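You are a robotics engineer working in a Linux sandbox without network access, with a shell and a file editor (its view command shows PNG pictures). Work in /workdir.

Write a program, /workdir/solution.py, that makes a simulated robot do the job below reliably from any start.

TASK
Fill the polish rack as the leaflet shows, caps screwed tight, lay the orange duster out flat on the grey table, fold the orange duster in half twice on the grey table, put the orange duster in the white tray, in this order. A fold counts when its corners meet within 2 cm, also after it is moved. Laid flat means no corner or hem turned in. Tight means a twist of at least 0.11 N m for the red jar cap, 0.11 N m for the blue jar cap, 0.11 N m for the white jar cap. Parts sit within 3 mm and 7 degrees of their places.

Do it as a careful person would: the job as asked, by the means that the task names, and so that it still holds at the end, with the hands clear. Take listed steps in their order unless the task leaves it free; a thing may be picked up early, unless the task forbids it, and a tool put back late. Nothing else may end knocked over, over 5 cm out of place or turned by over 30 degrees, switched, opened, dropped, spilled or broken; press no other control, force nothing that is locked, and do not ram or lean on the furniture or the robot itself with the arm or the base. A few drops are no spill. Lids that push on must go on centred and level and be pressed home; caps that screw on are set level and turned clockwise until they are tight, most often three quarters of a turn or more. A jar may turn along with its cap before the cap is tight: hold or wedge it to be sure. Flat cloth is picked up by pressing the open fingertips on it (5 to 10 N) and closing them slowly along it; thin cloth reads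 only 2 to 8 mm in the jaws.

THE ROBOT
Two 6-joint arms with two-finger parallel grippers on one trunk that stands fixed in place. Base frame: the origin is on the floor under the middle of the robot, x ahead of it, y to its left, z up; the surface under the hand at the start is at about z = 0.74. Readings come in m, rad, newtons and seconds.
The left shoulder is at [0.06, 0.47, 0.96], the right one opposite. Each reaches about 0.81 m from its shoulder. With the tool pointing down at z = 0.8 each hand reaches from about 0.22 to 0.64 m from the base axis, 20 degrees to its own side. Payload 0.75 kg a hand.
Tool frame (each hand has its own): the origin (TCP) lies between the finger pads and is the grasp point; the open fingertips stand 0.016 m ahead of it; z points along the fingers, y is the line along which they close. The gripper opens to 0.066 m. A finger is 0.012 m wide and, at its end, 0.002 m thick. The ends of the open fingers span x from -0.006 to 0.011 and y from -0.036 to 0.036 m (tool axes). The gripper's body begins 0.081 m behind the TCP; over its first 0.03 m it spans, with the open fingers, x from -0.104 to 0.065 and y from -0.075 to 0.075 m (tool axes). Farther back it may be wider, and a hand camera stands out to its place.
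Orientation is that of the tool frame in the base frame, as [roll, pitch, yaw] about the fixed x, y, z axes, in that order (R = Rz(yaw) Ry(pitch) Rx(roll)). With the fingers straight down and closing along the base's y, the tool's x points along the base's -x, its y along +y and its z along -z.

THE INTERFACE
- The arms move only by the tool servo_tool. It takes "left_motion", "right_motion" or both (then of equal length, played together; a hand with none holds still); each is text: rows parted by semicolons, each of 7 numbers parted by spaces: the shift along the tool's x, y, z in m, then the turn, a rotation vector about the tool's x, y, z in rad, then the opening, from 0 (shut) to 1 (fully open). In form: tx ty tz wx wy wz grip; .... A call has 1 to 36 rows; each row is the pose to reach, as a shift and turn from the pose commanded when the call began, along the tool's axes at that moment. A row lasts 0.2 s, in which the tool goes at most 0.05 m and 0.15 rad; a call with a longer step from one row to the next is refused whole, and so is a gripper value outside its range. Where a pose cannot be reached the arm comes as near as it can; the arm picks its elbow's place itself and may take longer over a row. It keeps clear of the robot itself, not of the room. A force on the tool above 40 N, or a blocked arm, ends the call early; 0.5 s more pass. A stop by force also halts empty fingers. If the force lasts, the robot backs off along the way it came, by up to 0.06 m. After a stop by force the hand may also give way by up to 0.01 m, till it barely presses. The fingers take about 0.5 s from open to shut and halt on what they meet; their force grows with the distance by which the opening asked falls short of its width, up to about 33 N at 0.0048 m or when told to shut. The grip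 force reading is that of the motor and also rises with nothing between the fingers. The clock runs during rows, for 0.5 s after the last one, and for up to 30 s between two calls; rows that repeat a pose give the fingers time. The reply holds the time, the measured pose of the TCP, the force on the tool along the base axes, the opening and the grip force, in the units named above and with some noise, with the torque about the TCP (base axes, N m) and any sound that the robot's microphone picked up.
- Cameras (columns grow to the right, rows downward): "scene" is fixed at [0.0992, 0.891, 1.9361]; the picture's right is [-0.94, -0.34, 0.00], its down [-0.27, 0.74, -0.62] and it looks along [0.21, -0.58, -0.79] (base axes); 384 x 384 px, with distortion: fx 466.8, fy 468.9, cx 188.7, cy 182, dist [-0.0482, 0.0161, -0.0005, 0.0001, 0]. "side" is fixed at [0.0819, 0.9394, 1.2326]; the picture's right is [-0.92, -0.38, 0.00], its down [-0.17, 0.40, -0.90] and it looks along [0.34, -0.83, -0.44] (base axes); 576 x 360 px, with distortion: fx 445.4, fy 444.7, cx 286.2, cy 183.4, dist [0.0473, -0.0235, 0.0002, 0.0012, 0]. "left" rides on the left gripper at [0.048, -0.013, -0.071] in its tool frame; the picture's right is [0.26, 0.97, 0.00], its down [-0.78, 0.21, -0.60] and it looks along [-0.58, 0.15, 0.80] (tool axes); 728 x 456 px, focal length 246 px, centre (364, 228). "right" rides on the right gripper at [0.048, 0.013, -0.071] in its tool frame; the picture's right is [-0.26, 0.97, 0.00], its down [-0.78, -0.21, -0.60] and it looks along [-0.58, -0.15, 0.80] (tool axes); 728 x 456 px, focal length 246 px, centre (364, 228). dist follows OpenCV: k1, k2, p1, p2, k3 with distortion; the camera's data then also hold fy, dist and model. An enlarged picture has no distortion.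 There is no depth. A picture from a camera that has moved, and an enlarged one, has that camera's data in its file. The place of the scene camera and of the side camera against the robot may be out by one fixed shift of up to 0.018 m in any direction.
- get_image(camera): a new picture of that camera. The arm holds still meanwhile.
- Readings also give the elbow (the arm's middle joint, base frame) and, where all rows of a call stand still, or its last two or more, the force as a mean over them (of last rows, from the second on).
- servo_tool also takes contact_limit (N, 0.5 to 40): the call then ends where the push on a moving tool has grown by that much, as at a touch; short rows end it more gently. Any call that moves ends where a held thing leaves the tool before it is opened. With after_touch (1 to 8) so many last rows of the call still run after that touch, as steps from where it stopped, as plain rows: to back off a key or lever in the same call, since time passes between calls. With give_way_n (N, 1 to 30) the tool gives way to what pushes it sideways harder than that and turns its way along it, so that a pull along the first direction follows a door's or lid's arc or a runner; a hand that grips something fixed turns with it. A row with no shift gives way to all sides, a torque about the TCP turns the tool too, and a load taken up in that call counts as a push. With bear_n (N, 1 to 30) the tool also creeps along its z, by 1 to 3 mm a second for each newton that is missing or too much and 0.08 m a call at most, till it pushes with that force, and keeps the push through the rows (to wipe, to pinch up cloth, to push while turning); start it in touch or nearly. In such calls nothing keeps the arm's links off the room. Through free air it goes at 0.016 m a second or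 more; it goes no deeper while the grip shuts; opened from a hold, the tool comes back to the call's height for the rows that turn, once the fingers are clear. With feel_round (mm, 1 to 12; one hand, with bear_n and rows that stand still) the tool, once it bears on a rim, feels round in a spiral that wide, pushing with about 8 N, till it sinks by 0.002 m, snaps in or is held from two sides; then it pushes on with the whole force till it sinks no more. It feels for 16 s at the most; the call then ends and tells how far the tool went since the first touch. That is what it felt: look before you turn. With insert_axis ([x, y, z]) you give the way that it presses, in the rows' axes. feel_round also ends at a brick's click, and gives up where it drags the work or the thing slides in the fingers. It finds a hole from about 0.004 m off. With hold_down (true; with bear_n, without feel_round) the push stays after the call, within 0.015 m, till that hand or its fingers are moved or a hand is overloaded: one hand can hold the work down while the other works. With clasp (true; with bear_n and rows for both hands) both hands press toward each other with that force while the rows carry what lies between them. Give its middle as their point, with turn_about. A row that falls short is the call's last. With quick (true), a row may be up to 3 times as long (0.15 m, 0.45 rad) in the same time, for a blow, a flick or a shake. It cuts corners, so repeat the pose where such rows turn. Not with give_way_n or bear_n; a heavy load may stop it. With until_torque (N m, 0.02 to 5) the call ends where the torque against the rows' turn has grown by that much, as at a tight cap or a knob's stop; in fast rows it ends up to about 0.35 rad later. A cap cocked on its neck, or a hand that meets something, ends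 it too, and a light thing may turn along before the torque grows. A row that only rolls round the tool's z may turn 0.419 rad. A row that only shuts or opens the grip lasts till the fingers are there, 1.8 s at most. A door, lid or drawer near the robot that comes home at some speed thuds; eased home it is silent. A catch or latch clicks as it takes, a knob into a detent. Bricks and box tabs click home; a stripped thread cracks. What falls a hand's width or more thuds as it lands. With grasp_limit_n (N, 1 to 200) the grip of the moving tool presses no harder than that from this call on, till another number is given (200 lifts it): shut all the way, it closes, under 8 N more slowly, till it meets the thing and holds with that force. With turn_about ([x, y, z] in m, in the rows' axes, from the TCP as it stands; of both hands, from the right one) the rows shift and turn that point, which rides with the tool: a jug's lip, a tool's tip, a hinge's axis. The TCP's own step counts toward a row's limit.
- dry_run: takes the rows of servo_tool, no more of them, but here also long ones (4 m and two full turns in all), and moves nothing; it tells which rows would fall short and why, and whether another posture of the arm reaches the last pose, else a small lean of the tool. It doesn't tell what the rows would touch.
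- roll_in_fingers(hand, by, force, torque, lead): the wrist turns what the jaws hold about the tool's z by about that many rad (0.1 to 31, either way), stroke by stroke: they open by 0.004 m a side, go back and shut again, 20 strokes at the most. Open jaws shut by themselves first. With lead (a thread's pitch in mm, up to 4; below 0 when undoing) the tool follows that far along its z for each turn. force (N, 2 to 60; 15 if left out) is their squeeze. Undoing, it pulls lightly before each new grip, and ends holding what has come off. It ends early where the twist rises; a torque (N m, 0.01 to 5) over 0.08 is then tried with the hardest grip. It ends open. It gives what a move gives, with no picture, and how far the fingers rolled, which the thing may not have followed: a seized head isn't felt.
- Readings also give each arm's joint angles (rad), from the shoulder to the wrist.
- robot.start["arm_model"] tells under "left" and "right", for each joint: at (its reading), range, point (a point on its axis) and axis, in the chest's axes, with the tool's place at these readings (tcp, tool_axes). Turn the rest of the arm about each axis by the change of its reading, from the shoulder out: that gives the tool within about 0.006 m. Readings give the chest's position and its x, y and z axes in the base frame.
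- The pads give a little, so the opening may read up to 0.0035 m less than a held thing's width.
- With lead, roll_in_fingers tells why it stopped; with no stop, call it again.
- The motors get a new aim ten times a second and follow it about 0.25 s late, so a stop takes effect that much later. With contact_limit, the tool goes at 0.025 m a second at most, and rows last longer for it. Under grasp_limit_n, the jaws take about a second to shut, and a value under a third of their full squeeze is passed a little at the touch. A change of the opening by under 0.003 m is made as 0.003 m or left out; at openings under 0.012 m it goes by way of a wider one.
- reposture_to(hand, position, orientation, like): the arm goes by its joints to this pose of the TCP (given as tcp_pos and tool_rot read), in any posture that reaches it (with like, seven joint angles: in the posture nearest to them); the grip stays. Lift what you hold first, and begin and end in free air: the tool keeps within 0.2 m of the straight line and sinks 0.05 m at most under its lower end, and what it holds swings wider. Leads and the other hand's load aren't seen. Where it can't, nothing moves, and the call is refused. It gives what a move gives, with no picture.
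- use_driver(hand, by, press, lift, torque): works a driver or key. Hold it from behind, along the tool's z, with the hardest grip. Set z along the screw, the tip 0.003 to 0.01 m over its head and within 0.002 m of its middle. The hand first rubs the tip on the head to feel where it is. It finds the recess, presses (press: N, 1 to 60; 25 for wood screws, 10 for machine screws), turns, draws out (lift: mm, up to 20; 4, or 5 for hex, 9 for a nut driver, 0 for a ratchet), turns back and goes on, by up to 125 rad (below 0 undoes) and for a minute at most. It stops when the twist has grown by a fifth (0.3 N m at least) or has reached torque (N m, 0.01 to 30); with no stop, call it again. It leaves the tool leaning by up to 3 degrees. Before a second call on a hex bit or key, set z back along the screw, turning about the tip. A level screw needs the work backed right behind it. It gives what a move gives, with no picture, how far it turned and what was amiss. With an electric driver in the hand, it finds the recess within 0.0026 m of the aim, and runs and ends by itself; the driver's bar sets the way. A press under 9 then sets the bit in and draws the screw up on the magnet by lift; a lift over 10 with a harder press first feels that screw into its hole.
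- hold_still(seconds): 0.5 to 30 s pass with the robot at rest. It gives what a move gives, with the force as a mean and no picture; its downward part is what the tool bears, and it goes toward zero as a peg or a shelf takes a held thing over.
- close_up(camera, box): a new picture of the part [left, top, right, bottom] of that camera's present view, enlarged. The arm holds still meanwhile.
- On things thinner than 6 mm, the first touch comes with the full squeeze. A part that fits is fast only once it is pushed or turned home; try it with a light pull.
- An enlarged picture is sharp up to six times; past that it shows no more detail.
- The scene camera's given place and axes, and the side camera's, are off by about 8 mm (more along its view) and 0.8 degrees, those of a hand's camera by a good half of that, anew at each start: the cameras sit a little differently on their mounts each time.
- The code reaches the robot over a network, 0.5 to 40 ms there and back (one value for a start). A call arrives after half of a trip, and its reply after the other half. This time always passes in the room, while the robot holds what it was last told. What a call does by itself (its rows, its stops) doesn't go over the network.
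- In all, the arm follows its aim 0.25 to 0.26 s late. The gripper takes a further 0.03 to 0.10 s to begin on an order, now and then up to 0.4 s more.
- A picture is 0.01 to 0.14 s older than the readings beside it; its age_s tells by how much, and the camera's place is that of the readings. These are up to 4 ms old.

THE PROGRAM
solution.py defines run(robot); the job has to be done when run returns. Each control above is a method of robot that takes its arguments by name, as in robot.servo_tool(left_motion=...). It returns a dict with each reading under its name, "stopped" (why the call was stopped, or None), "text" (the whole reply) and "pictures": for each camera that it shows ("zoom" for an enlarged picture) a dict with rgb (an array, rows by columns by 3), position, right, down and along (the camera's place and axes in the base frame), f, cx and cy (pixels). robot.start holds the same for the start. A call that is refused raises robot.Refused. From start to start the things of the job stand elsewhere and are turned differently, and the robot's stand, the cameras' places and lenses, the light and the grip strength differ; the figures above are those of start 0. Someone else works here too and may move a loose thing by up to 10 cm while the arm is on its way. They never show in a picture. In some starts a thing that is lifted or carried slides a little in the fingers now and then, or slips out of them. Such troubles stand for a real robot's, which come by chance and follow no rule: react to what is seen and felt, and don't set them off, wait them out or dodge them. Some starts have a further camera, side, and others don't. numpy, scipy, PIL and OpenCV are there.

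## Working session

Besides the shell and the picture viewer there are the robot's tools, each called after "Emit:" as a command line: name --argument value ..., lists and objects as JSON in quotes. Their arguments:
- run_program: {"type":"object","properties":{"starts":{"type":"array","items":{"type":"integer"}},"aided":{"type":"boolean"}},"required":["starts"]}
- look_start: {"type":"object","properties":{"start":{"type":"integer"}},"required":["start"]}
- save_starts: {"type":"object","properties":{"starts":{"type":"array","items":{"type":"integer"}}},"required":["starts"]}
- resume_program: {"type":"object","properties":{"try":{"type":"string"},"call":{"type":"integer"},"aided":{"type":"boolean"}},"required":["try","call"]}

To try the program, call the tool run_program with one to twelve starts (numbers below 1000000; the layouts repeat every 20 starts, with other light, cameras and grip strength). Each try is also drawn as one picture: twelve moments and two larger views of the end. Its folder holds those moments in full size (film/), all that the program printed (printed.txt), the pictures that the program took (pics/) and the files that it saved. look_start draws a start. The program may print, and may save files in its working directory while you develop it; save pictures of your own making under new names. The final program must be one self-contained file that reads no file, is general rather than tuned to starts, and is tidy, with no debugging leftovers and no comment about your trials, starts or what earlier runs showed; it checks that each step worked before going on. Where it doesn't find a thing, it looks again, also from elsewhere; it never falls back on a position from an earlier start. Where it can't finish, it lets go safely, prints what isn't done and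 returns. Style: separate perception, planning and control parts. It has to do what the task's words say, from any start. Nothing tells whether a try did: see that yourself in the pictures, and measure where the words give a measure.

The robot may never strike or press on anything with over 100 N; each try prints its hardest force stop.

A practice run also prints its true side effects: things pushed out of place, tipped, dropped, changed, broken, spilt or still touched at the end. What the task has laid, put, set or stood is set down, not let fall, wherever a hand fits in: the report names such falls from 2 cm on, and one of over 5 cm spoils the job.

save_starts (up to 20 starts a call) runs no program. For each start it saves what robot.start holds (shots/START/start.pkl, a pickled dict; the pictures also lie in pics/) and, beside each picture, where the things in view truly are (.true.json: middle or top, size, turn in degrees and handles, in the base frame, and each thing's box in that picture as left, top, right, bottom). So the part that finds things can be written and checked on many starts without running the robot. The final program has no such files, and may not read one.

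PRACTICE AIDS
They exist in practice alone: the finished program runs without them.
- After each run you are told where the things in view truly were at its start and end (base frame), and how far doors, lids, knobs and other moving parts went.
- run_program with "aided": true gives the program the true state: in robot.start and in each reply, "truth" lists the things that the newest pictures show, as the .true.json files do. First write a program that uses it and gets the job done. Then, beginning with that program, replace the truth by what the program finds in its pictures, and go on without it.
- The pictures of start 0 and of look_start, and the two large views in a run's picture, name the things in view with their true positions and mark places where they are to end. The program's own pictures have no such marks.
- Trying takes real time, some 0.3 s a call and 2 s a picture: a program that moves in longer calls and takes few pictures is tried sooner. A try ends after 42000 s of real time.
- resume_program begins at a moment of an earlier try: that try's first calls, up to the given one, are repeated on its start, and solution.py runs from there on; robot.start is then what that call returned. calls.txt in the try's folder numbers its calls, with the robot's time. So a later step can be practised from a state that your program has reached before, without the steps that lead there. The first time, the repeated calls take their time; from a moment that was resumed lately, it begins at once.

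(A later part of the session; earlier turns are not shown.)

Emit:
run_program --starts '[520,521,522,523,524,526,529,531,533,535,538,539]' --aided true

```text
start 520: the program ran to its end; ended at 2589 s after 1118 calls; force stops 1, the hardest at 40 N; side effects: wash tub was pushed out of place; duster is still touched; picture: runs/100_start520/film.png
truly, at the start (base frame, m): coarse compound jar middle [0.435, 0.398, 0.773], turned -90.0 degrees; fine compound jar middle [0.435, 0.336, 0.773], turned -90.0 degrees; finish compound jar middle [0.435, 0.46, 0.773], turned -90.0 degrees; rough sanding block middle [0.4, 0.243, 0.774], turned -90.0 degrees; smooth sanding block middle [0.4, 0.289, 0.774], turned -90.0 degrees; red jar cap middle [0.365, 0.336, 0.753], turned 90.0 degrees; blue jar cap middle [0.318, 0.485, 0.752], turned -142.0 degrees; white jar cap middle [0.365, 0.398, 0.753], turned 90.0 degrees; orange duster middle [0.37, -0.2, 0.764], its own corners [[0.382, -0.18, 0.747], [0.447, -0.255, 0.75], [0.416, -0.161, 0.789], [0.269, -0.097, 0.782]], 31% lying open; grey table top [0.598, 0.045, 0.74], turned -90.0 degrees; linen tray top [0.657, -0.304, 0.744], turned -96.0 degrees; hard rubber board middle [0.46, 0.355, 0.743], turned -90.0 degrees; beech polish rack middle [0.53, 0.355, 0.759], turned -90.0 degrees; blue dish middle [0.398, -0.204, 0.755], turned -86.0 degrees
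truly, at the end (base frame, m): coarse compound jar middle [0.535, 0.45, 0.783], turned -92.0 degrees; fine compound jar middle [0.535, 0.39, 0.783], turned -92.0 degrees; finish compound jar middle [0.535, 0.33, 0.783], turned 178.0 degrees; rough sanding block middle [0.535, 0.283, 0.784], turned -90.0 degrees; smooth sanding block middle [0.536, 0.242, 0.784], turned -90.0 degrees; red jar cap middle [0.535, 0.45, 0.806], turned -77.0 degrees; blue jar cap middle [0.535, 0.39, 0.806], turned 34.0 degrees; white jar cap middle [0.535, 0.33, 0.806], turned -93.0 degrees; orange duster middle [0.45, 0.032, 0.745], its own corners [[0.573, 0.154, 0.748], [0.546, -0.09, 0.742], [0.349, -0.119, 0.752], [0.314, 0.149, 0.744]], 86% lying open; grey table top [0.598, 0.045, 0.74], turned -90.0 degrees; linen tray top [0.657, -0.304, 0.744], turned -96.0 degrees; beech polish rack middle [0.53, 0.354, 0.759], turned -90.0 degrees; hard rubber board middle [0.461, 0.355, 0.743], turned -90.0 degrees; white tray middle [0.657, -0.304, 0.752], turned -96.0 degrees; blue dish middle [0.386, -0.308, 0.755], turned -89.0 degrees; polish leaflet middle [0.825, 0.045, 0.873], turned -90.0 degrees

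start 521: the program ran to its end; ended at 2934 s after 1289 calls; force stops 0; side effects: duster is still touched; picture: runs/100_start521/film.png
truly, at the start (base frame, m): coarse compound jar middle [0.435, 0.398, 0.773], turned -90.0 degrees; fine compound jar middle [0.435, 0.336, 0.773], turned -90.0 degrees; finish compound jar middle [0.373, 0.519, 0.769], turned 89.0 degrees; rough sanding block middle [0.4, 0.243, 0.774], turned -90.0 degrees; smooth sanding block middle [0.4, 0.289, 0.774], turned -90.0 degrees; red jar cap middle [0.365, 0.336, 0.753], turned 90.0 degrees; blue jar cap middle [0.452, 0.461, 0.753], turned -164.0 degrees; white jar cap middle [0.365, 0.398, 0.753], turned 90.0 degrees; orange duster middle [0.371, -0.273, 0.764], its own corners [[0.386, -0.255, 0.747], [0.439, -0.339, 0.75], [0.423, -0.242, 0.789], [0.288, -0.155, 0.782]], 31% lying open; grey table top [0.598, 0.045, 0.74], turned -90.0 degrees; linen tray top [0.649, -0.305, 0.744], turned -82.0 degrees; hard rubber board middle [0.46, 0.355, 0.743], turned -90.0 degrees; beech polish rack middle [0.53, 0.355, 0.759], turned -90.0 degrees; blue dish middle [0.398, -0.281, 0.755], turned -95.0 degrees
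truly, at the end (base frame, m): coarse compound jar middle [0.533, 0.451, 0.783], turned -92.0 degrees; fine compound jar middle [0.533, 0.391, 0.783], turned -91.0 degrees; finish compound jar middle [0.533, 0.331, 0.783], turned -2.0 degrees; rough sanding block middle [0.533, 0.284, 0.784], turned -90.0 degrees; smooth sanding block middle [0.534, 0.243, 0.784], turned -90.0 degrees; red jar cap middle [0.533, 0.451, 0.806], turned -76.0 degrees; blue jar cap middle [0.533, 0.391, 0.806], turned 1.0 degrees; white jar cap middle [0.533, 0.331, 0.806], turned -90.0 degrees; orange duster middle [0.329, -0.035, 0.749], its own corners [[0.294, -0.021, 0.759], [0.302, -0.023, 0.763], [0.342, -0.175, 0.744], [0.315, -0.174, 0.75]], 39% lying open; grey table top [0.598, 0.045, 0.74], turned -90.0 degrees; linen tray top [0.649, -0.305, 0.744], turned -82.0 degrees; blue dish middle [0.372, -0.306, 0.755], turned -91.0 degrees; hard rubber board middle [0.46, 0.355, 0.743], turned -90.0 degrees; beech polish rack middle [0.528, 0.355, 0.759], turned -90.0 degrees

start 522: the program ran to its end; ended at 2881 s after 1173 calls; force stops 0; side effects: duster is still touched; picture: runs/100_start522/film.png
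truly, at the start (base frame, m): coarse compound jar middle [0.485, 0.348, 0.773], turned -90.0 degrees; fine compound jar middle [0.485, 0.286, 0.773], turned -90.0 degrees; finish compound jar middle [0.445, 0.443, 0.773], turned -45.0 degrees; rough sanding block middle [0.45, 0.193, 0.774], turned -90.0 degrees; smooth sanding block middle [0.45, 0.239, 0.774], turned -90.0 degrees; red jar cap middle [0.415, 0.286, 0.753], turned 90.0 degrees; blue jar cap middle [0.362, 0.444, 0.751], turned -52.0 degrees; white jar cap middle [0.415, 0.348, 0.753], turned 90.0 degrees; orange duster middle [0.409, -0.369, 0.764], its own corners [[0.42, -0.349, 0.747], [0.489, -0.419, 0.75], [0.453, -0.327, 0.789], [0.303, -0.271, 0.782]], 31% lying open; grey table top [0.648, -0.005, 0.74], turned -90.0 degrees; linen tray top [0.695, -0.39, 0.744], turned -89.0 degrees; blue dish middle [0.437, -0.372, 0.755], turned -82.0 degrees; hard rubber board middle [0.51, 0.305, 0.743], turned -90.0 degrees; beech polish rack middle [0.58, 0.305, 0.759], turned -90.0 degrees; white tray middle [0.695, -0.39, 0.752], turned -89.0 degrees
truly, at the end (base frame, m): coarse compound jar middle [0.583, 0.401, 0.783], turned -91.0 degrees; fine compound jar middle [0.584, 0.341, 0.783], turned -91.0 degrees; finish compound jar middle [0.584, 0.281, 0.783], turned -90.0 degrees; rough sanding block middle [0.586, 0.233, 0.784], turned -89.0 degrees; smooth sanding block middle [0.586, 0.194, 0.784], turned -89.0 degrees; red jar cap middle [0.583, 0.401, 0.806], turned -76.0 degrees; blue jar cap middle [0.584, 0.341, 0.806], turned 131.0 degrees; white jar cap middle [0.584, 0.281, 0.806], turned -89.0 degrees; orange duster middle [0.477, -0.068, 0.816], its own corners [[0.474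, 0.107, 0.86], [0.516, -0.106, 0.743], [0.452, -0.232, 0.809], [0.463, -0.04, 0.746]], 28% lying open; grey table top [0.648, -0.005, 0.74], turned -90.0 degrees; linen tray top [0.695, -0.39, 0.744], turned -89.0 degrees; blue dish middle [0.437, -0.372, 0.755], turned -82.0 degrees; hard rubber board middle [0.511, 0.305, 0.743], turned -90.0 degrees; beech polish rack middle [0.579, 0.305, 0.759], turned -89.0 degrees; white tray middle [0.695, -0.39, 0.752], turned -89.0 degrees; polish leaflet middle [0.875, -0.005, 0.873], turned -90.0 degrees

start 523: the program ran to its end; ended at 2303 s after 1329 calls; force stops 0; side effects: none; picture: runs/100_start523/film.png
truly, at the start (base frame, m): coarse compound jar middle [0.485, 0.348, 0.773], turned -90.0 degrees; fine compound jar middle [0.485, 0.286, 0.773], turned -90.0 degrees; finish compound jar middle [0.487, 0.426, 0.773], turned 33.0 degrees; rough sanding block middle [0.45, 0.193, 0.774], turned -90.0 degrees; smooth sanding block middle [0.45, 0.239, 0.774], turned -90.0 degrees; red jar cap middle [0.415, 0.286, 0.753], turned 90.0 degrees; blue jar cap middle [0.396, 0.398, 0.753], turned -22.0 degrees; white jar cap middle [0.415, 0.348, 0.753], turned 90.0 degrees; orange duster middle [0.421, -0.36, 0.764], its own corners [[0.435, -0.341, 0.747], [0.493, -0.422, 0.75], [0.471, -0.326, 0.789], [0.331, -0.247, 0.782]], 32% lying open; grey table top [0.648, -0.005, 0.74], turned -90.0 degrees; linen tray top [0.684, -0.386, 0.744], turned -90.0 degrees; hard rubber board middle [0.51, 0.305, 0.743], turned -90.0 degrees; beech polish rack middle [0.58, 0.305, 0.759], turned -90.0 degrees; blue dish middle [0.448, -0.367, 0.755], turned -91.0 degrees
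truly, at the end (base frame, m): coarse compound jar middle [0.586, 0.401, 0.783], turned -93.0 degrees; fine compound jar middle [0.586, 0.341, 0.783], turned -93.0 degrees; finish compound jar middle [0.585, 0.281, 0.783], turned -3.0 degrees; rough sanding block middle [0.585, 0.233, 0.784], turned -91.0 degrees; smooth sanding block middle [0.584, 0.193, 0.784], turned -91.0 degrees; red jar cap middle [0.586, 0.401, 0.806], turned -65.0 degrees; blue jar cap middle [0.586, 0.341, 0.806], turned -176.0 degrees; white jar cap middle [0.585, 0.281, 0.806], turned -94.0 degrees; orange duster middle [0.519, -0.033, 0.758], its own corners [[0.652, -0.015, 0.743], [0.482, -0.138, 0.743], [0.427, -0.04, 0.745], [0.497, -0.053, 0.754]], 32% lying open; grey table top [0.648, -0.005, 0.74], turned -90.0 degrees; linen tray top [0.684, -0.386, 0.744], turned -90.0 degrees; blue dish middle [0.448, -0.367, 0.755], turned -91.0 degrees; hard rubber board middle [0.51, 0.305, 0.743], turned -90.0 degrees; beech polish rack middle [0.58, 0.305, 0.759], turned -91.0 degrees

start 524: the program ran to its end; ended at 2963 s after 1405 calls; force stops 0; side effects: duster is still touched; picture: runs/100_start524/film.png
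truly, at the start (base frame, m): coarse compound jar middle [0.435, 0.298, 0.773], turned -90.0 degrees; fine compound jar middle [0.435, 0.236, 0.773], turned -90.0 degrees; finish compound jar middle [0.308, 0.325, 0.77], turned 61.0 degrees; rough sanding block middle [0.4, 0.143, 0.774], turned -90.0 degrees; smooth sanding block middle [0.4, 0.189, 0.774], turned -90.0 degrees; red jar cap middle [0.365, 0.236, 0.753], turned 90.0 degrees; blue jar cap middle [0.444, 0.403, 0.753], turned -163.0 degrees; white jar cap middle [0.365, 0.298, 0.753], turned 90.0 degrees; orange duster middle [0.369, -0.39, 0.764], its own corners [[0.382, -0.372, 0.747], [0.442, -0.451, 0.75], [0.418, -0.355, 0.789], [0.276, -0.28, 0.782]], 32% lying open; grey table top [0.598, -0.055, 0.74], turned -90.0 degrees; linen tray top [0.652, -0.408, 0.744], turned -96.0 degrees; blue dish middle [0.396, -0.397, 0.755], turned -90.0 degrees; white tray middle [0.652, -0.408, 0.752], turned -96.0 degrees; hard rubber board middle [0.46, 0.255, 0.743], turned -90.0 degrees; beech polish rack middle [0.53, 0.255, 0.759], turned -90.0 degrees
truly, at the end (base frame, m): coarse compound jar middle [0.535, 0.351, 0.783], turned -93.0 degrees; fine compound jar middle [0.535, 0.291, 0.783], turned -92.0 degrees; finish compound jar middle [0.535, 0.231, 0.783], turned 87.0 degrees; rough sanding block middle [0.535, 0.182, 0.784], turned -90.0 degrees; smooth sanding block middle [0.536, 0.143, 0.784], turned -90.0 degrees; red jar cap middle [0.535, 0.351, 0.806], turned -64.0 degrees; blue jar cap middle [0.535, 0.291, 0.806], turned -79.0 degrees; white jar cap middle [0.535, 0.231, 0.806], turned -77.0 degrees; orange duster middle [0.374, -0.064, 0.746], its own corners [[0.429, 0.079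, 0.747], [0.437, -0.194, 0.747], [0.426, -0.214, 0.743], [0.44, 0.062, 0.743]], 50% lying open; grey table top [0.598, -0.055, 0.74], turned -90.0 degrees; linen tray top [0.636, -0.395, 0.744], turned -95.0 degrees; blue dish middle [0.396, -0.397, 0.755], turned -90.0 degrees; hard rubber board middle [0.46, 0.255, 0.743], turned -90.0 degrees; white tray middle [0.636, -0.395, 0.752], turned -95.0 degrees; beech polish rack middle [0.53, 0.255, 0.759], turned -90.0 degrees

start 526: the program ran to its end; ended at 2672 s after 1183 calls; force stops 0; side effects: wash tub was pushed out of place; duster is still touched; picture: runs/100_start526/film.png
truly, at the start (base frame, m): coarse compound jar middle [0.472, 0.376, 0.773], turned 147.0 degrees; fine compound jar middle [0.485, 0.286, 0.773], turned -90.0 degrees; finish compound jar middle [0.472, 0.439, 0.773], turned 147.0 degrees; rough sanding block middle [0.45, 0.193, 0.774], turned -90.0 degrees; smooth sanding block middle [0.45, 0.239, 0.774], turned -90.0 degrees; red jar cap middle [0.415, 0.286, 0.753], turned 90.0 degrees; blue jar cap middle [0.367, 0.413, 0.752], turned 105.0 degrees; white jar cap middle [0.415, 0.348, 0.753], turned 90.0 degrees; orange duster middle [0.406, -0.215, 0.764], its own corners [[0.421, -0.197, 0.747], [0.477, -0.278, 0.75], [0.457, -0.182, 0.789], [0.319, -0.1, 0.782]], 32% lying open; grey table top [0.648, -0.005, 0.74], turned -90.0 degrees; linen tray top [0.699, -0.365, 0.744], turned -104.0 degrees; blue dish middle [0.434, -0.222, 0.755], turned -92.0 degrees; hard rubber board middle [0.51, 0.305, 0.743], turned -90.0 degrees; beech polish rack middle [0.58, 0.305, 0.759], turned -90.0 degrees
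truly, at the end (base frame, m): coarse compound jar middle [0.588, 0.401, 0.783], turned 86.0 degrees; fine compound jar middle [0.587, 0.341, 0.783], turned -93.0 degrees; finish compound jar middle [0.585, 0.281, 0.783], turned 87.0 degrees; rough sanding block middle [0.585, 0.233, 0.784], turned -91.0 degrees; smooth sanding block middle [0.584, 0.193, 0.784], turned -91.0 degrees; red jar cap middle [0.588, 0.401, 0.806], turned -78.0 degrees; blue jar cap middle [0.587, 0.341, 0.806], turned -167.0 degrees; white jar cap middle [0.585, 0.281, 0.806], turned -85.0 degrees; orange duster middle [0.617, -0.015, 0.893], its own corners [[0.641, -0.058, 0.756], [0.609, -0.156, 0.98], [0.542, 0.022, 0.826], [0.586, 0.041, 0.915]], 26% lying open; grey table top [0.648, -0.005, 0.74], turned -90.0 degrees; linen tray top [0.699, -0.365, 0.744], turned -104.0 degrees; polish leaflet middle [0.875, -0.005, 0.873], turned -90.0 degrees; beech polish rack middle [0.581, 0.305, 0.759], turned -91.0 degrees; white tray middle [0.699, -0.365, 0.752], turned -104.0 degrees; hard rubber board middle [0.511, 0.305, 0.743], turned -90.0 degrees; blue dish middle [0.423, -0.356, 0.755], turned -91.0 degrees

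start 529: the program ran to its end; ended at 2748 s after 1137 calls; force stops 0; side effects: duster is still touched; picture: runs/100_start529/film.png
truly, at the start (base frame, m): coarse compound jar middle [0.485, 0.348, 0.773], turned -90.0 degrees; fine compound jar middle [0.485, 0.286, 0.773], turned -90.0 degrees; finish compound jar middle [0.485, 0.41, 0.773], turned -90.0 degrees; rough sanding block middle [0.45, 0.193, 0.774], turned -90.0 degrees; smooth sanding block middle [0.361, 0.422, 0.768], turned 2.0 degrees; red jar cap middle [0.415, 0.286, 0.753], turned 90.0 degrees; blue jar cap middle [0.424, 0.406, 0.753], turned -122.0 degrees; white jar cap middle [0.415, 0.348, 0.753], turned 90.0 degrees; orange duster middle [0.411, -0.347, 0.764], its own corners [[0.425, -0.328, 0.747], [0.483, -0.409, 0.75], [0.461, -0.313, 0.789], [0.321, -0.235, 0.782]], 32% lying open; grey table top [0.648, -0.005, 0.74], turned -90.0 degrees; linen tray top [0.708, -0.369, 0.744], turned -101.0 degrees; hard rubber board middle [0.51, 0.305, 0.743], turned -90.0 degrees; beech polish rack middle [0.58, 0.305, 0.759], turned -90.0 degrees; blue dish middle [0.439, -0.354, 0.755], turned -91.0 degrees; white tray middle [0.708, -0.369, 0.752], turned -101.0 degrees
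truly, at the end (base frame, m): coarse compound jar middle [0.585, 0.401, 0.783], turned -93.0 degrees; fine compound jar middle [0.585, 0.341, 0.783], turned -93.0 degrees; finish compound jar middle [0.585, 0.281, 0.783], turned 178.0 degrees; rough sanding block middle [0.585, 0.233, 0.784], turned -90.0 degrees; smooth sanding block middle [0.585, 0.193, 0.784], turned 91.0 degrees; red jar cap middle [0.585, 0.401, 0.806], turned -77.0 degrees; blue jar cap middle [0.585, 0.341, 0.806], turned 57.0 degrees; white jar cap middle [0.585, 0.281, 0.806], turned -91.0 degrees; orange duster middle [0.524, -0.084, 0.816], its own corners [[0.561, -0.255, 0.776], [0.479, -0.18, 0.869], [0.506, 0.062, 0.91], [0.599, -0.012, 0.743]], 41% lying open; grey table top [0.648, -0.005, 0.74], turned -90.0 degrees; linen tray top [0.708, -0.369, 0.744], turned -101.0 degrees; blue dish middle [0.439, -0.354, 0.755], turned -91.0 degrees; hard rubber board middle [0.51, 0.305, 0.743], turned -90.0 degrees; beech polish rack middle [0.58, 0.305, 0.759], turned -90.0 degrees; white tray middle [0.708, -0.369, 0.752], turned -101.0 degrees; polish leaflet middle [0.875, -0.005, 0.873], turned -90.0 degrees

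start 531: the program ran to its end; ended at 2743 s after 1174 calls; force stops 1, the hardest at 40 N; side effects: wash tub was pushed out of place; duster is still touched; picture: runs/100_start531/film.png
truly, at the start (base frame, m): coarse compound jar middle [0.485, 0.348, 0.773], turned -90.0 degrees; fine compound jar middle [0.485, 0.286, 0.773], turned -90.0 degrees; finish compound jar middle [0.356, 0.437, 0.77], turned 83.0 degrees; rough sanding block middle [0.45, 0.193, 0.774], turned -90.0 degrees; smooth sanding block middle [0.45, 0.239, 0.774], turned -90.0 degrees; red jar cap middle [0.415, 0.286, 0.753], turned 90.0 degrees; blue jar cap middle [0.415, 0.41, 0.753], turned 90.0 degrees; white jar cap middle [0.415, 0.348, 0.753], turned 90.0 degrees; orange duster middle [0.405, -0.29, 0.764], its own corners [[0.418, -0.272, 0.747], [0.478, -0.351, 0.75], [0.454, -0.255, 0.789], [0.313, -0.179, 0.782]], 32% lying open; grey table top [0.648, -0.005, 0.74], turned -90.0 degrees; linen tray top [0.695, -0.361, 0.744], turned -99.0 degrees; blue dish middle [0.432, -0.297, 0.755], turned -90.0 degrees
truly, at the end (base frame, m): coarse compound jar middle [0.586, 0.401, 0.783], turned -92.0 degrees; fine compound jar middle [0.586, 0.341, 0.783], turned -92.0 degrees; finish compound jar middle [0.585, 0.281, 0.783], turned -3.0 degrees; rough sanding block middle [0.585, 0.232, 0.784], turned -91.0 degrees; smooth sanding block middle [0.584, 0.193, 0.784], turned -90.0 degrees; red jar cap middle [0.586, 0.401, 0.806], turned -50.0 degrees; blue jar cap middle [0.586, 0.341, 0.806], turned -91.0 degrees; white jar cap middle [0.585, 0.281, 0.806], turned -93.0 degrees; orange duster middle [0.515, -0.107, 0.91], its own corners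 [[0.488, -0.188, 0.896], [0.585, 0.031, 0.985], [0.501, -0.031, 0.759], [0.505, -0.176, 0.844]], 28% lying open; grey table top [0.648, -0.005, 0.74], turned -90.0 degrees; linen tray top [0.67, -0.358, 0.744], turned -95.0 degrees; blue dish middle [0.436, -0.362, 0.755], turned -89.0 degrees; polish leaflet middle [0.875, -0.005, 0.873], turned -90.0 degrees; white tray middle [0.67, -0.358, 0.752], turned -95.0 degrees; beech polish rack middle [0.58, 0.305, 0.759], turned -91.0 degrees; hard rubber board middle [0.511, 0.305, 0.743], turned -90.0 degrees

start 533: the program ran to its end; ended at 2678 s after 1144 calls; force stops 1, the hardest at 42 N; side effects: duster is still touched; picture: runs/100_start533/film.png
truly, at the start (base frame, m): coarse compound jar middle [0.485, 0.348, 0.773], turned -90.0 degrees; fine compound jar middle [0.485, 0.286, 0.773], turned -90.0 degrees; finish compound jar middle [0.475, 0.443, 0.773], turned -74.0 degrees; rough sanding block middle [0.45, 0.193, 0.774], turned -90.0 degrees; smooth sanding block middle [0.45, 0.239, 0.774], turned -90.0 degrees; red jar cap middle [0.415, 0.286, 0.753], turned 90.0 degrees; blue jar cap middle [0.382, 0.419, 0.753], turned -94.0 degrees; white jar cap middle [0.415, 0.348, 0.753], turned 90.0 degrees; orange duster middle [0.42, -0.316, 0.764], its own corners [[0.431, -0.296, 0.747], [0.499, -0.368, 0.75], [0.465, -0.276, 0.789], [0.316, -0.217, 0.782]], 32% lying open; grey table top [0.648, -0.005, 0.74], turned -90.0 degrees; linen tray top [0.7, -0.362, 0.744], turned -95.0 degrees; blue dish middle [0.448, -0.319, 0.755], turned -83.0 degrees; hard rubber board middle [0.51, 0.305, 0.743], turned -90.0 degrees; beech polish rack middle [0.58, 0.305,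 0.759], turned -90.0 degrees; white tray middle [0.7, -0.362, 0.752], turned -95.0 degrees
truly, at the end (base frame, m): coarse compound jar middle [0.586, 0.402, 0.783], turned -96.0 degrees; fine compound jar middle [0.582, 0.342, 0.783], turned -97.0 degrees; finish compound jar middle [0.578, 0.282, 0.783], turned -96.0 degrees; rough sanding block middle [0.574, 0.235, 0.784], turned -94.0 degrees; smooth sanding block middle [0.572, 0.194, 0.784], turned -93.0 degrees; red jar cap middle [0.586, 0.402, 0.806], turned -81.0 degrees; blue jar cap middle [0.582, 0.342, 0.806], turned 79.0 degrees; white jar cap middle [0.578, 0.282, 0.806], turned -95.0 degrees; orange duster middle [0.363, 0.013, 0.756], its own corners [[0.413, 0.115, 0.748], [0.266, 0.014, 0.717], [0.458, -0.051, 0.744], [0.332, 0.1, 0.743]], 36% lying open; grey table top [0.648, -0.005, 0.74], turned -90.0 degrees; linen tray top [0.673, -0.362, 0.744], turned -96.0 degrees; blue dish middle [0.431, -0.361, 0.755], turned -90.0 degrees; hard rubber board middle [0.51, 0.305, 0.743], turned -90.0 degrees; beech polish rack middle [0.574, 0.306, 0.759], turned -94.0 degrees; white tray middle [0.673, -0.362, 0.752], turned -96.0 degrees

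start 535: the program ran to its end; ended at 1355 s after 747 calls; force stops 0; side effects: none; picture: runs/100_start535/film.png
truly, at the start (base frame, m): coarse compound jar middle [0.435, 0.298, 0.773], turned -90.0 degrees; fine compound jar middle [0.435, 0.236, 0.773], turned -90.0 degrees; finish compound jar middle [0.362, 0.421, 0.77], turned -20.0 degrees; rough sanding block middle [0.4, 0.143, 0.774], turned -90.0 degrees; smooth sanding block middle [0.4, 0.189, 0.774], turned -90.0 degrees; red jar cap middle [0.365, 0.236, 0.753], turned 90.0 degrees; blue jar cap middle [0.317, 0.35, 0.751], turned -76.0 degrees; white jar cap middle [0.365, 0.298, 0.753], turned 90.0 degrees; orange duster middle [0.369, -0.401, 0.764], its own corners [[0.384, -0.383, 0.747], [0.437, -0.467, 0.75], [0.421, -0.37, 0.789], [0.285, -0.284, 0.782]], 31% lying open; grey table top [0.598, -0.055, 0.74], turned -90.0 degrees; linen tray top [0.653, -0.422, 0.744], turned -98.0 degrees; hard rubber board middle [0.46, 0.255, 0.743], turned -90.0 degrees; beech polish rack middle [0.53, 0.255, 0.759], turned -90.0 degrees; blue dish middle [0.396, -0.409, 0.755], turned -94.0 degrees
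truly, at the end (base frame, m): coarse compound jar middle [0.538, 0.35, 0.783], turned -93.0 degrees; fine compound jar middle [0.538, 0.29, 0.783], turned -92.0 degrees; finish compound jar middle [0.537, 0.23, 0.783], turned -93.0 degrees; rough sanding block middle [0.536, 0.182, 0.784], turned 90.0 degrees; smooth sanding block middle [0.535, 0.142, 0.784], turned -91.0 degrees; red jar cap middle [0.538, 0.35, 0.806], turned -63.0 degrees; blue jar cap middle [0.538, 0.29, 0.806], turned 103.0 degrees; white jar cap middle [0.537, 0.23, 0.806], turned -144.0 degrees; orange duster middle [0.45, -0.113, 0.743], its own corners [[0.573, -0.265, 0.743], [0.599, 0.011, 0.754], [0.325, 0.037, 0.743], [0.302, -0.229, 0.743]], 100% lying open; grey table top [0.598, -0.055, 0.74], turned -90.0 degrees; linen tray top [0.653, -0.422, 0.744], turned -98.0 degrees; blue dish middle [0.396, -0.409, 0.755], turned -94.0 degrees

start 538: the program ran to its end; ended at 2758 s after 1228 calls; force stops 0; side effects: wash tub was pushed out of place; duster is still touched; picture: runs/100_start538/film.png
truly, at the start (base frame, m): coarse compound jar middle [0.485, 0.348, 0.773], turned -90.0 degrees; fine compound jar middle [0.485, 0.286, 0.773], turned -90.0 degrees; finish compound jar middle [0.495, 0.43, 0.773], turned 155.0 degrees; rough sanding block middle [0.45, 0.193, 0.774], turned -90.0 degrees; smooth sanding block middle [0.45, 0.239, 0.774], turned -90.0 degrees; red jar cap middle [0.415, 0.286, 0.753], turned 90.0 degrees; blue jar cap middle [0.361, 0.345, 0.751], turned -148.0 degrees; white jar cap middle [0.415, 0.348, 0.753], turned 90.0 degrees; orange duster middle [0.432, -0.251, 0.764], its own corners [[0.448, -0.234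, 0.747], [0.498, -0.319, 0.75], [0.486, -0.222, 0.789], [0.353, -0.131, 0.782]], 31% lying open; grey table top [0.648, -0.005, 0.74], turned -90.0 degrees; linen tray top [0.71, -0.387, 0.744], turned -87.0 degrees; blue dish middle [0.459, -0.26, 0.755], turned -97.0 degrees; hard rubber board middle [0.51, 0.305, 0.743], turned -90.0 degrees; beech polish rack middle [0.58, 0.305, 0.759], turned -90.0 degrees
truly, at the end (base frame, m): coarse compound jar middle [0.584, 0.402, 0.783], turned -1.0 degrees; fine compound jar middle [0.585, 0.342, 0.783], turned -92.0 degrees; finish compound jar middle [0.585, 0.282, 0.783], turned 90.0 degrees; rough sanding block middle [0.586, 0.234, 0.784], turned -90.0 degrees; smooth sanding block middle [0.586, 0.194, 0.784], turned -90.0 degrees; red jar cap middle [0.584, 0.402, 0.806], turned -75.0 degrees; blue jar cap middle [0.585, 0.342, 0.806], turned -146.0 degrees; white jar cap middle [0.585, 0.282, 0.806], turned -88.0 degrees; orange duster middle [0.398, -0.031, 0.753], its own corners [[0.348, 0.093, 0.769], [0.348, 0.087, 0.765], [0.319, -0.101, 0.744], [0.346, -0.156, 0.761]], 40% lying open; grey table top [0.648, -0.005, 0.74], turned -90.0 degrees; linen tray top [0.661, -0.367, 0.744], turned -97.0 degrees; blue dish middle [0.421, -0.359, 0.755], turned -91.0 degrees; hard rubber board middle [0.51, 0.305, 0.743], turned -90.0 degrees; beech polish rack middle [0.58, 0.306, 0.759], turned -90.0 degrees; white tray middle [0.661, -0.367, 0.752], turned -97.0 degrees

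start 539: the program ran to its end; ended at 2620 s after 1038 calls; force stops 0; side effects: wash tub was pushed out of place; duster is still touched; picture: runs/100_start539/film.png
truly, at the start (base frame, m): coarse compound jar middle [0.435, 0.498, 0.773], turned -90.0 degrees; fine compound jar middle [0.435, 0.436, 0.773], turned -90.0 degrees; finish compound jar middle [0.426, 0.572, 0.773], turned 14.0 degrees; rough sanding block middle [0.4, 0.343, 0.774], turned -90.0 degrees; smooth sanding block middle [0.4, 0.389, 0.774], turned -90.0 degrees; red jar cap middle [0.365, 0.436, 0.753], turned 90.0 degrees; blue jar cap middle [0.345, 0.542, 0.753], turned -3.0 degrees; white jar cap middle [0.365, 0.498, 0.753], turned 90.0 degrees; orange duster middle [0.364, -0.126, 0.764], its own corners [[0.377, -0.107, 0.747], [0.439, -0.184, 0.75], [0.413, -0.089, 0.789], [0.269, -0.018, 0.782]], 32% lying open; grey table top [0.598, 0.145, 0.74], turned -90.0 degrees; linen tray top [0.625, -0.195, 0.744], turned -90.0 degrees; blue dish middle [0.392, -0.131, 0.755], turned -88.0 degrees; hard rubber board middle [0.46, 0.455, 0.743], turned -90.0 degrees; beech polish rack middle [0.53, 0.455, 0.759], turned -90.0 degrees; white tray middle [0.625, -0.195, 0.752], turned -90.0 degrees
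truly, at the end (base frame, m): coarse compound jar middle [0.537, 0.551, 0.783], turned -91.0 degrees; fine compound jar middle [0.537, 0.491, 0.783], turned -93.0 degrees; finish compound jar middle [0.537, 0.431, 0.783], turned -93.0 degrees; rough sanding block middle [0.536, 0.382, 0.784], turned -90.0 degrees; smooth sanding block middle [0.536, 0.343, 0.784], turned -90.0 degrees; red jar cap middle [0.537, 0.551, 0.806], turned -75.0 degrees; blue jar cap middle [0.537, 0.491, 0.806], turned -156.0 degrees; white jar cap middle [0.537, 0.431, 0.806], turned -109.0 degrees; orange duster middle [0.372, -0.05, 0.756], its own corners [[0.444, 0.002, 0.766], [0.459, 0.0, 0.751], [0.268, -0.058, 0.744], [0.449, 0.016, 0.743]], 29% lying open; grey table top [0.598, 0.145, 0.74], turned -90.0 degrees; linen tray top [0.625, -0.195, 0.744], turned -90.0 degrees; blue dish middle [0.392, -0.285, 0.755], turned -89.0 degrees; white tray middle [0.625, -0.195, 0.752], turned -90.0 degrees; hard rubber board middle [0.461, 0.455, 0.743], turned -90.0 degrees; beech polish rack middle [0.532, 0.455, 0.759], turned -90.0 degrees
```

```bash
cd /workdir && ls && ls tries 2>/dev/null | tail -15; cat l.sh; wc -l src/*.py
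```

```text
build.py
dev
exp
l.sh
o.sh
pics
runs
shots
solution.py
src
start0
view
#!/bin/bash
# l.sh RUN [from-pattern]: compact log, optionally from the first line matching a pattern
for f in /workdir/runs/$1*/out.txt; do echo "== $(basename $(dirname $f))"; sed -E 's/array//g; s/np\.float64//g; s/ [0-9]+s\/[0-9]+\]//; s/[(),\x27]//g; s/ +/ /g; s/\[ /[/g; s/^\[//' $f | awk -v p="$2" 'p==""||$0~p{on=1} on'; done
   126 src/a_geometry.py
   269 src/b_control.py
   294 src/c_views.py
    76 src/d_rack.py
   157 src/e_parts.py
    39 src/f_table.py
   132 src/g_cloth.py
    75 src/h_plan.py
   123 src/i_grips.py
   110 src/i_hands.py
    82 src/j_job.py
   273 src/k_rack_job.py
   418 src/l_cloth_job.py
    19 src/m_run.py
  2193 total
```

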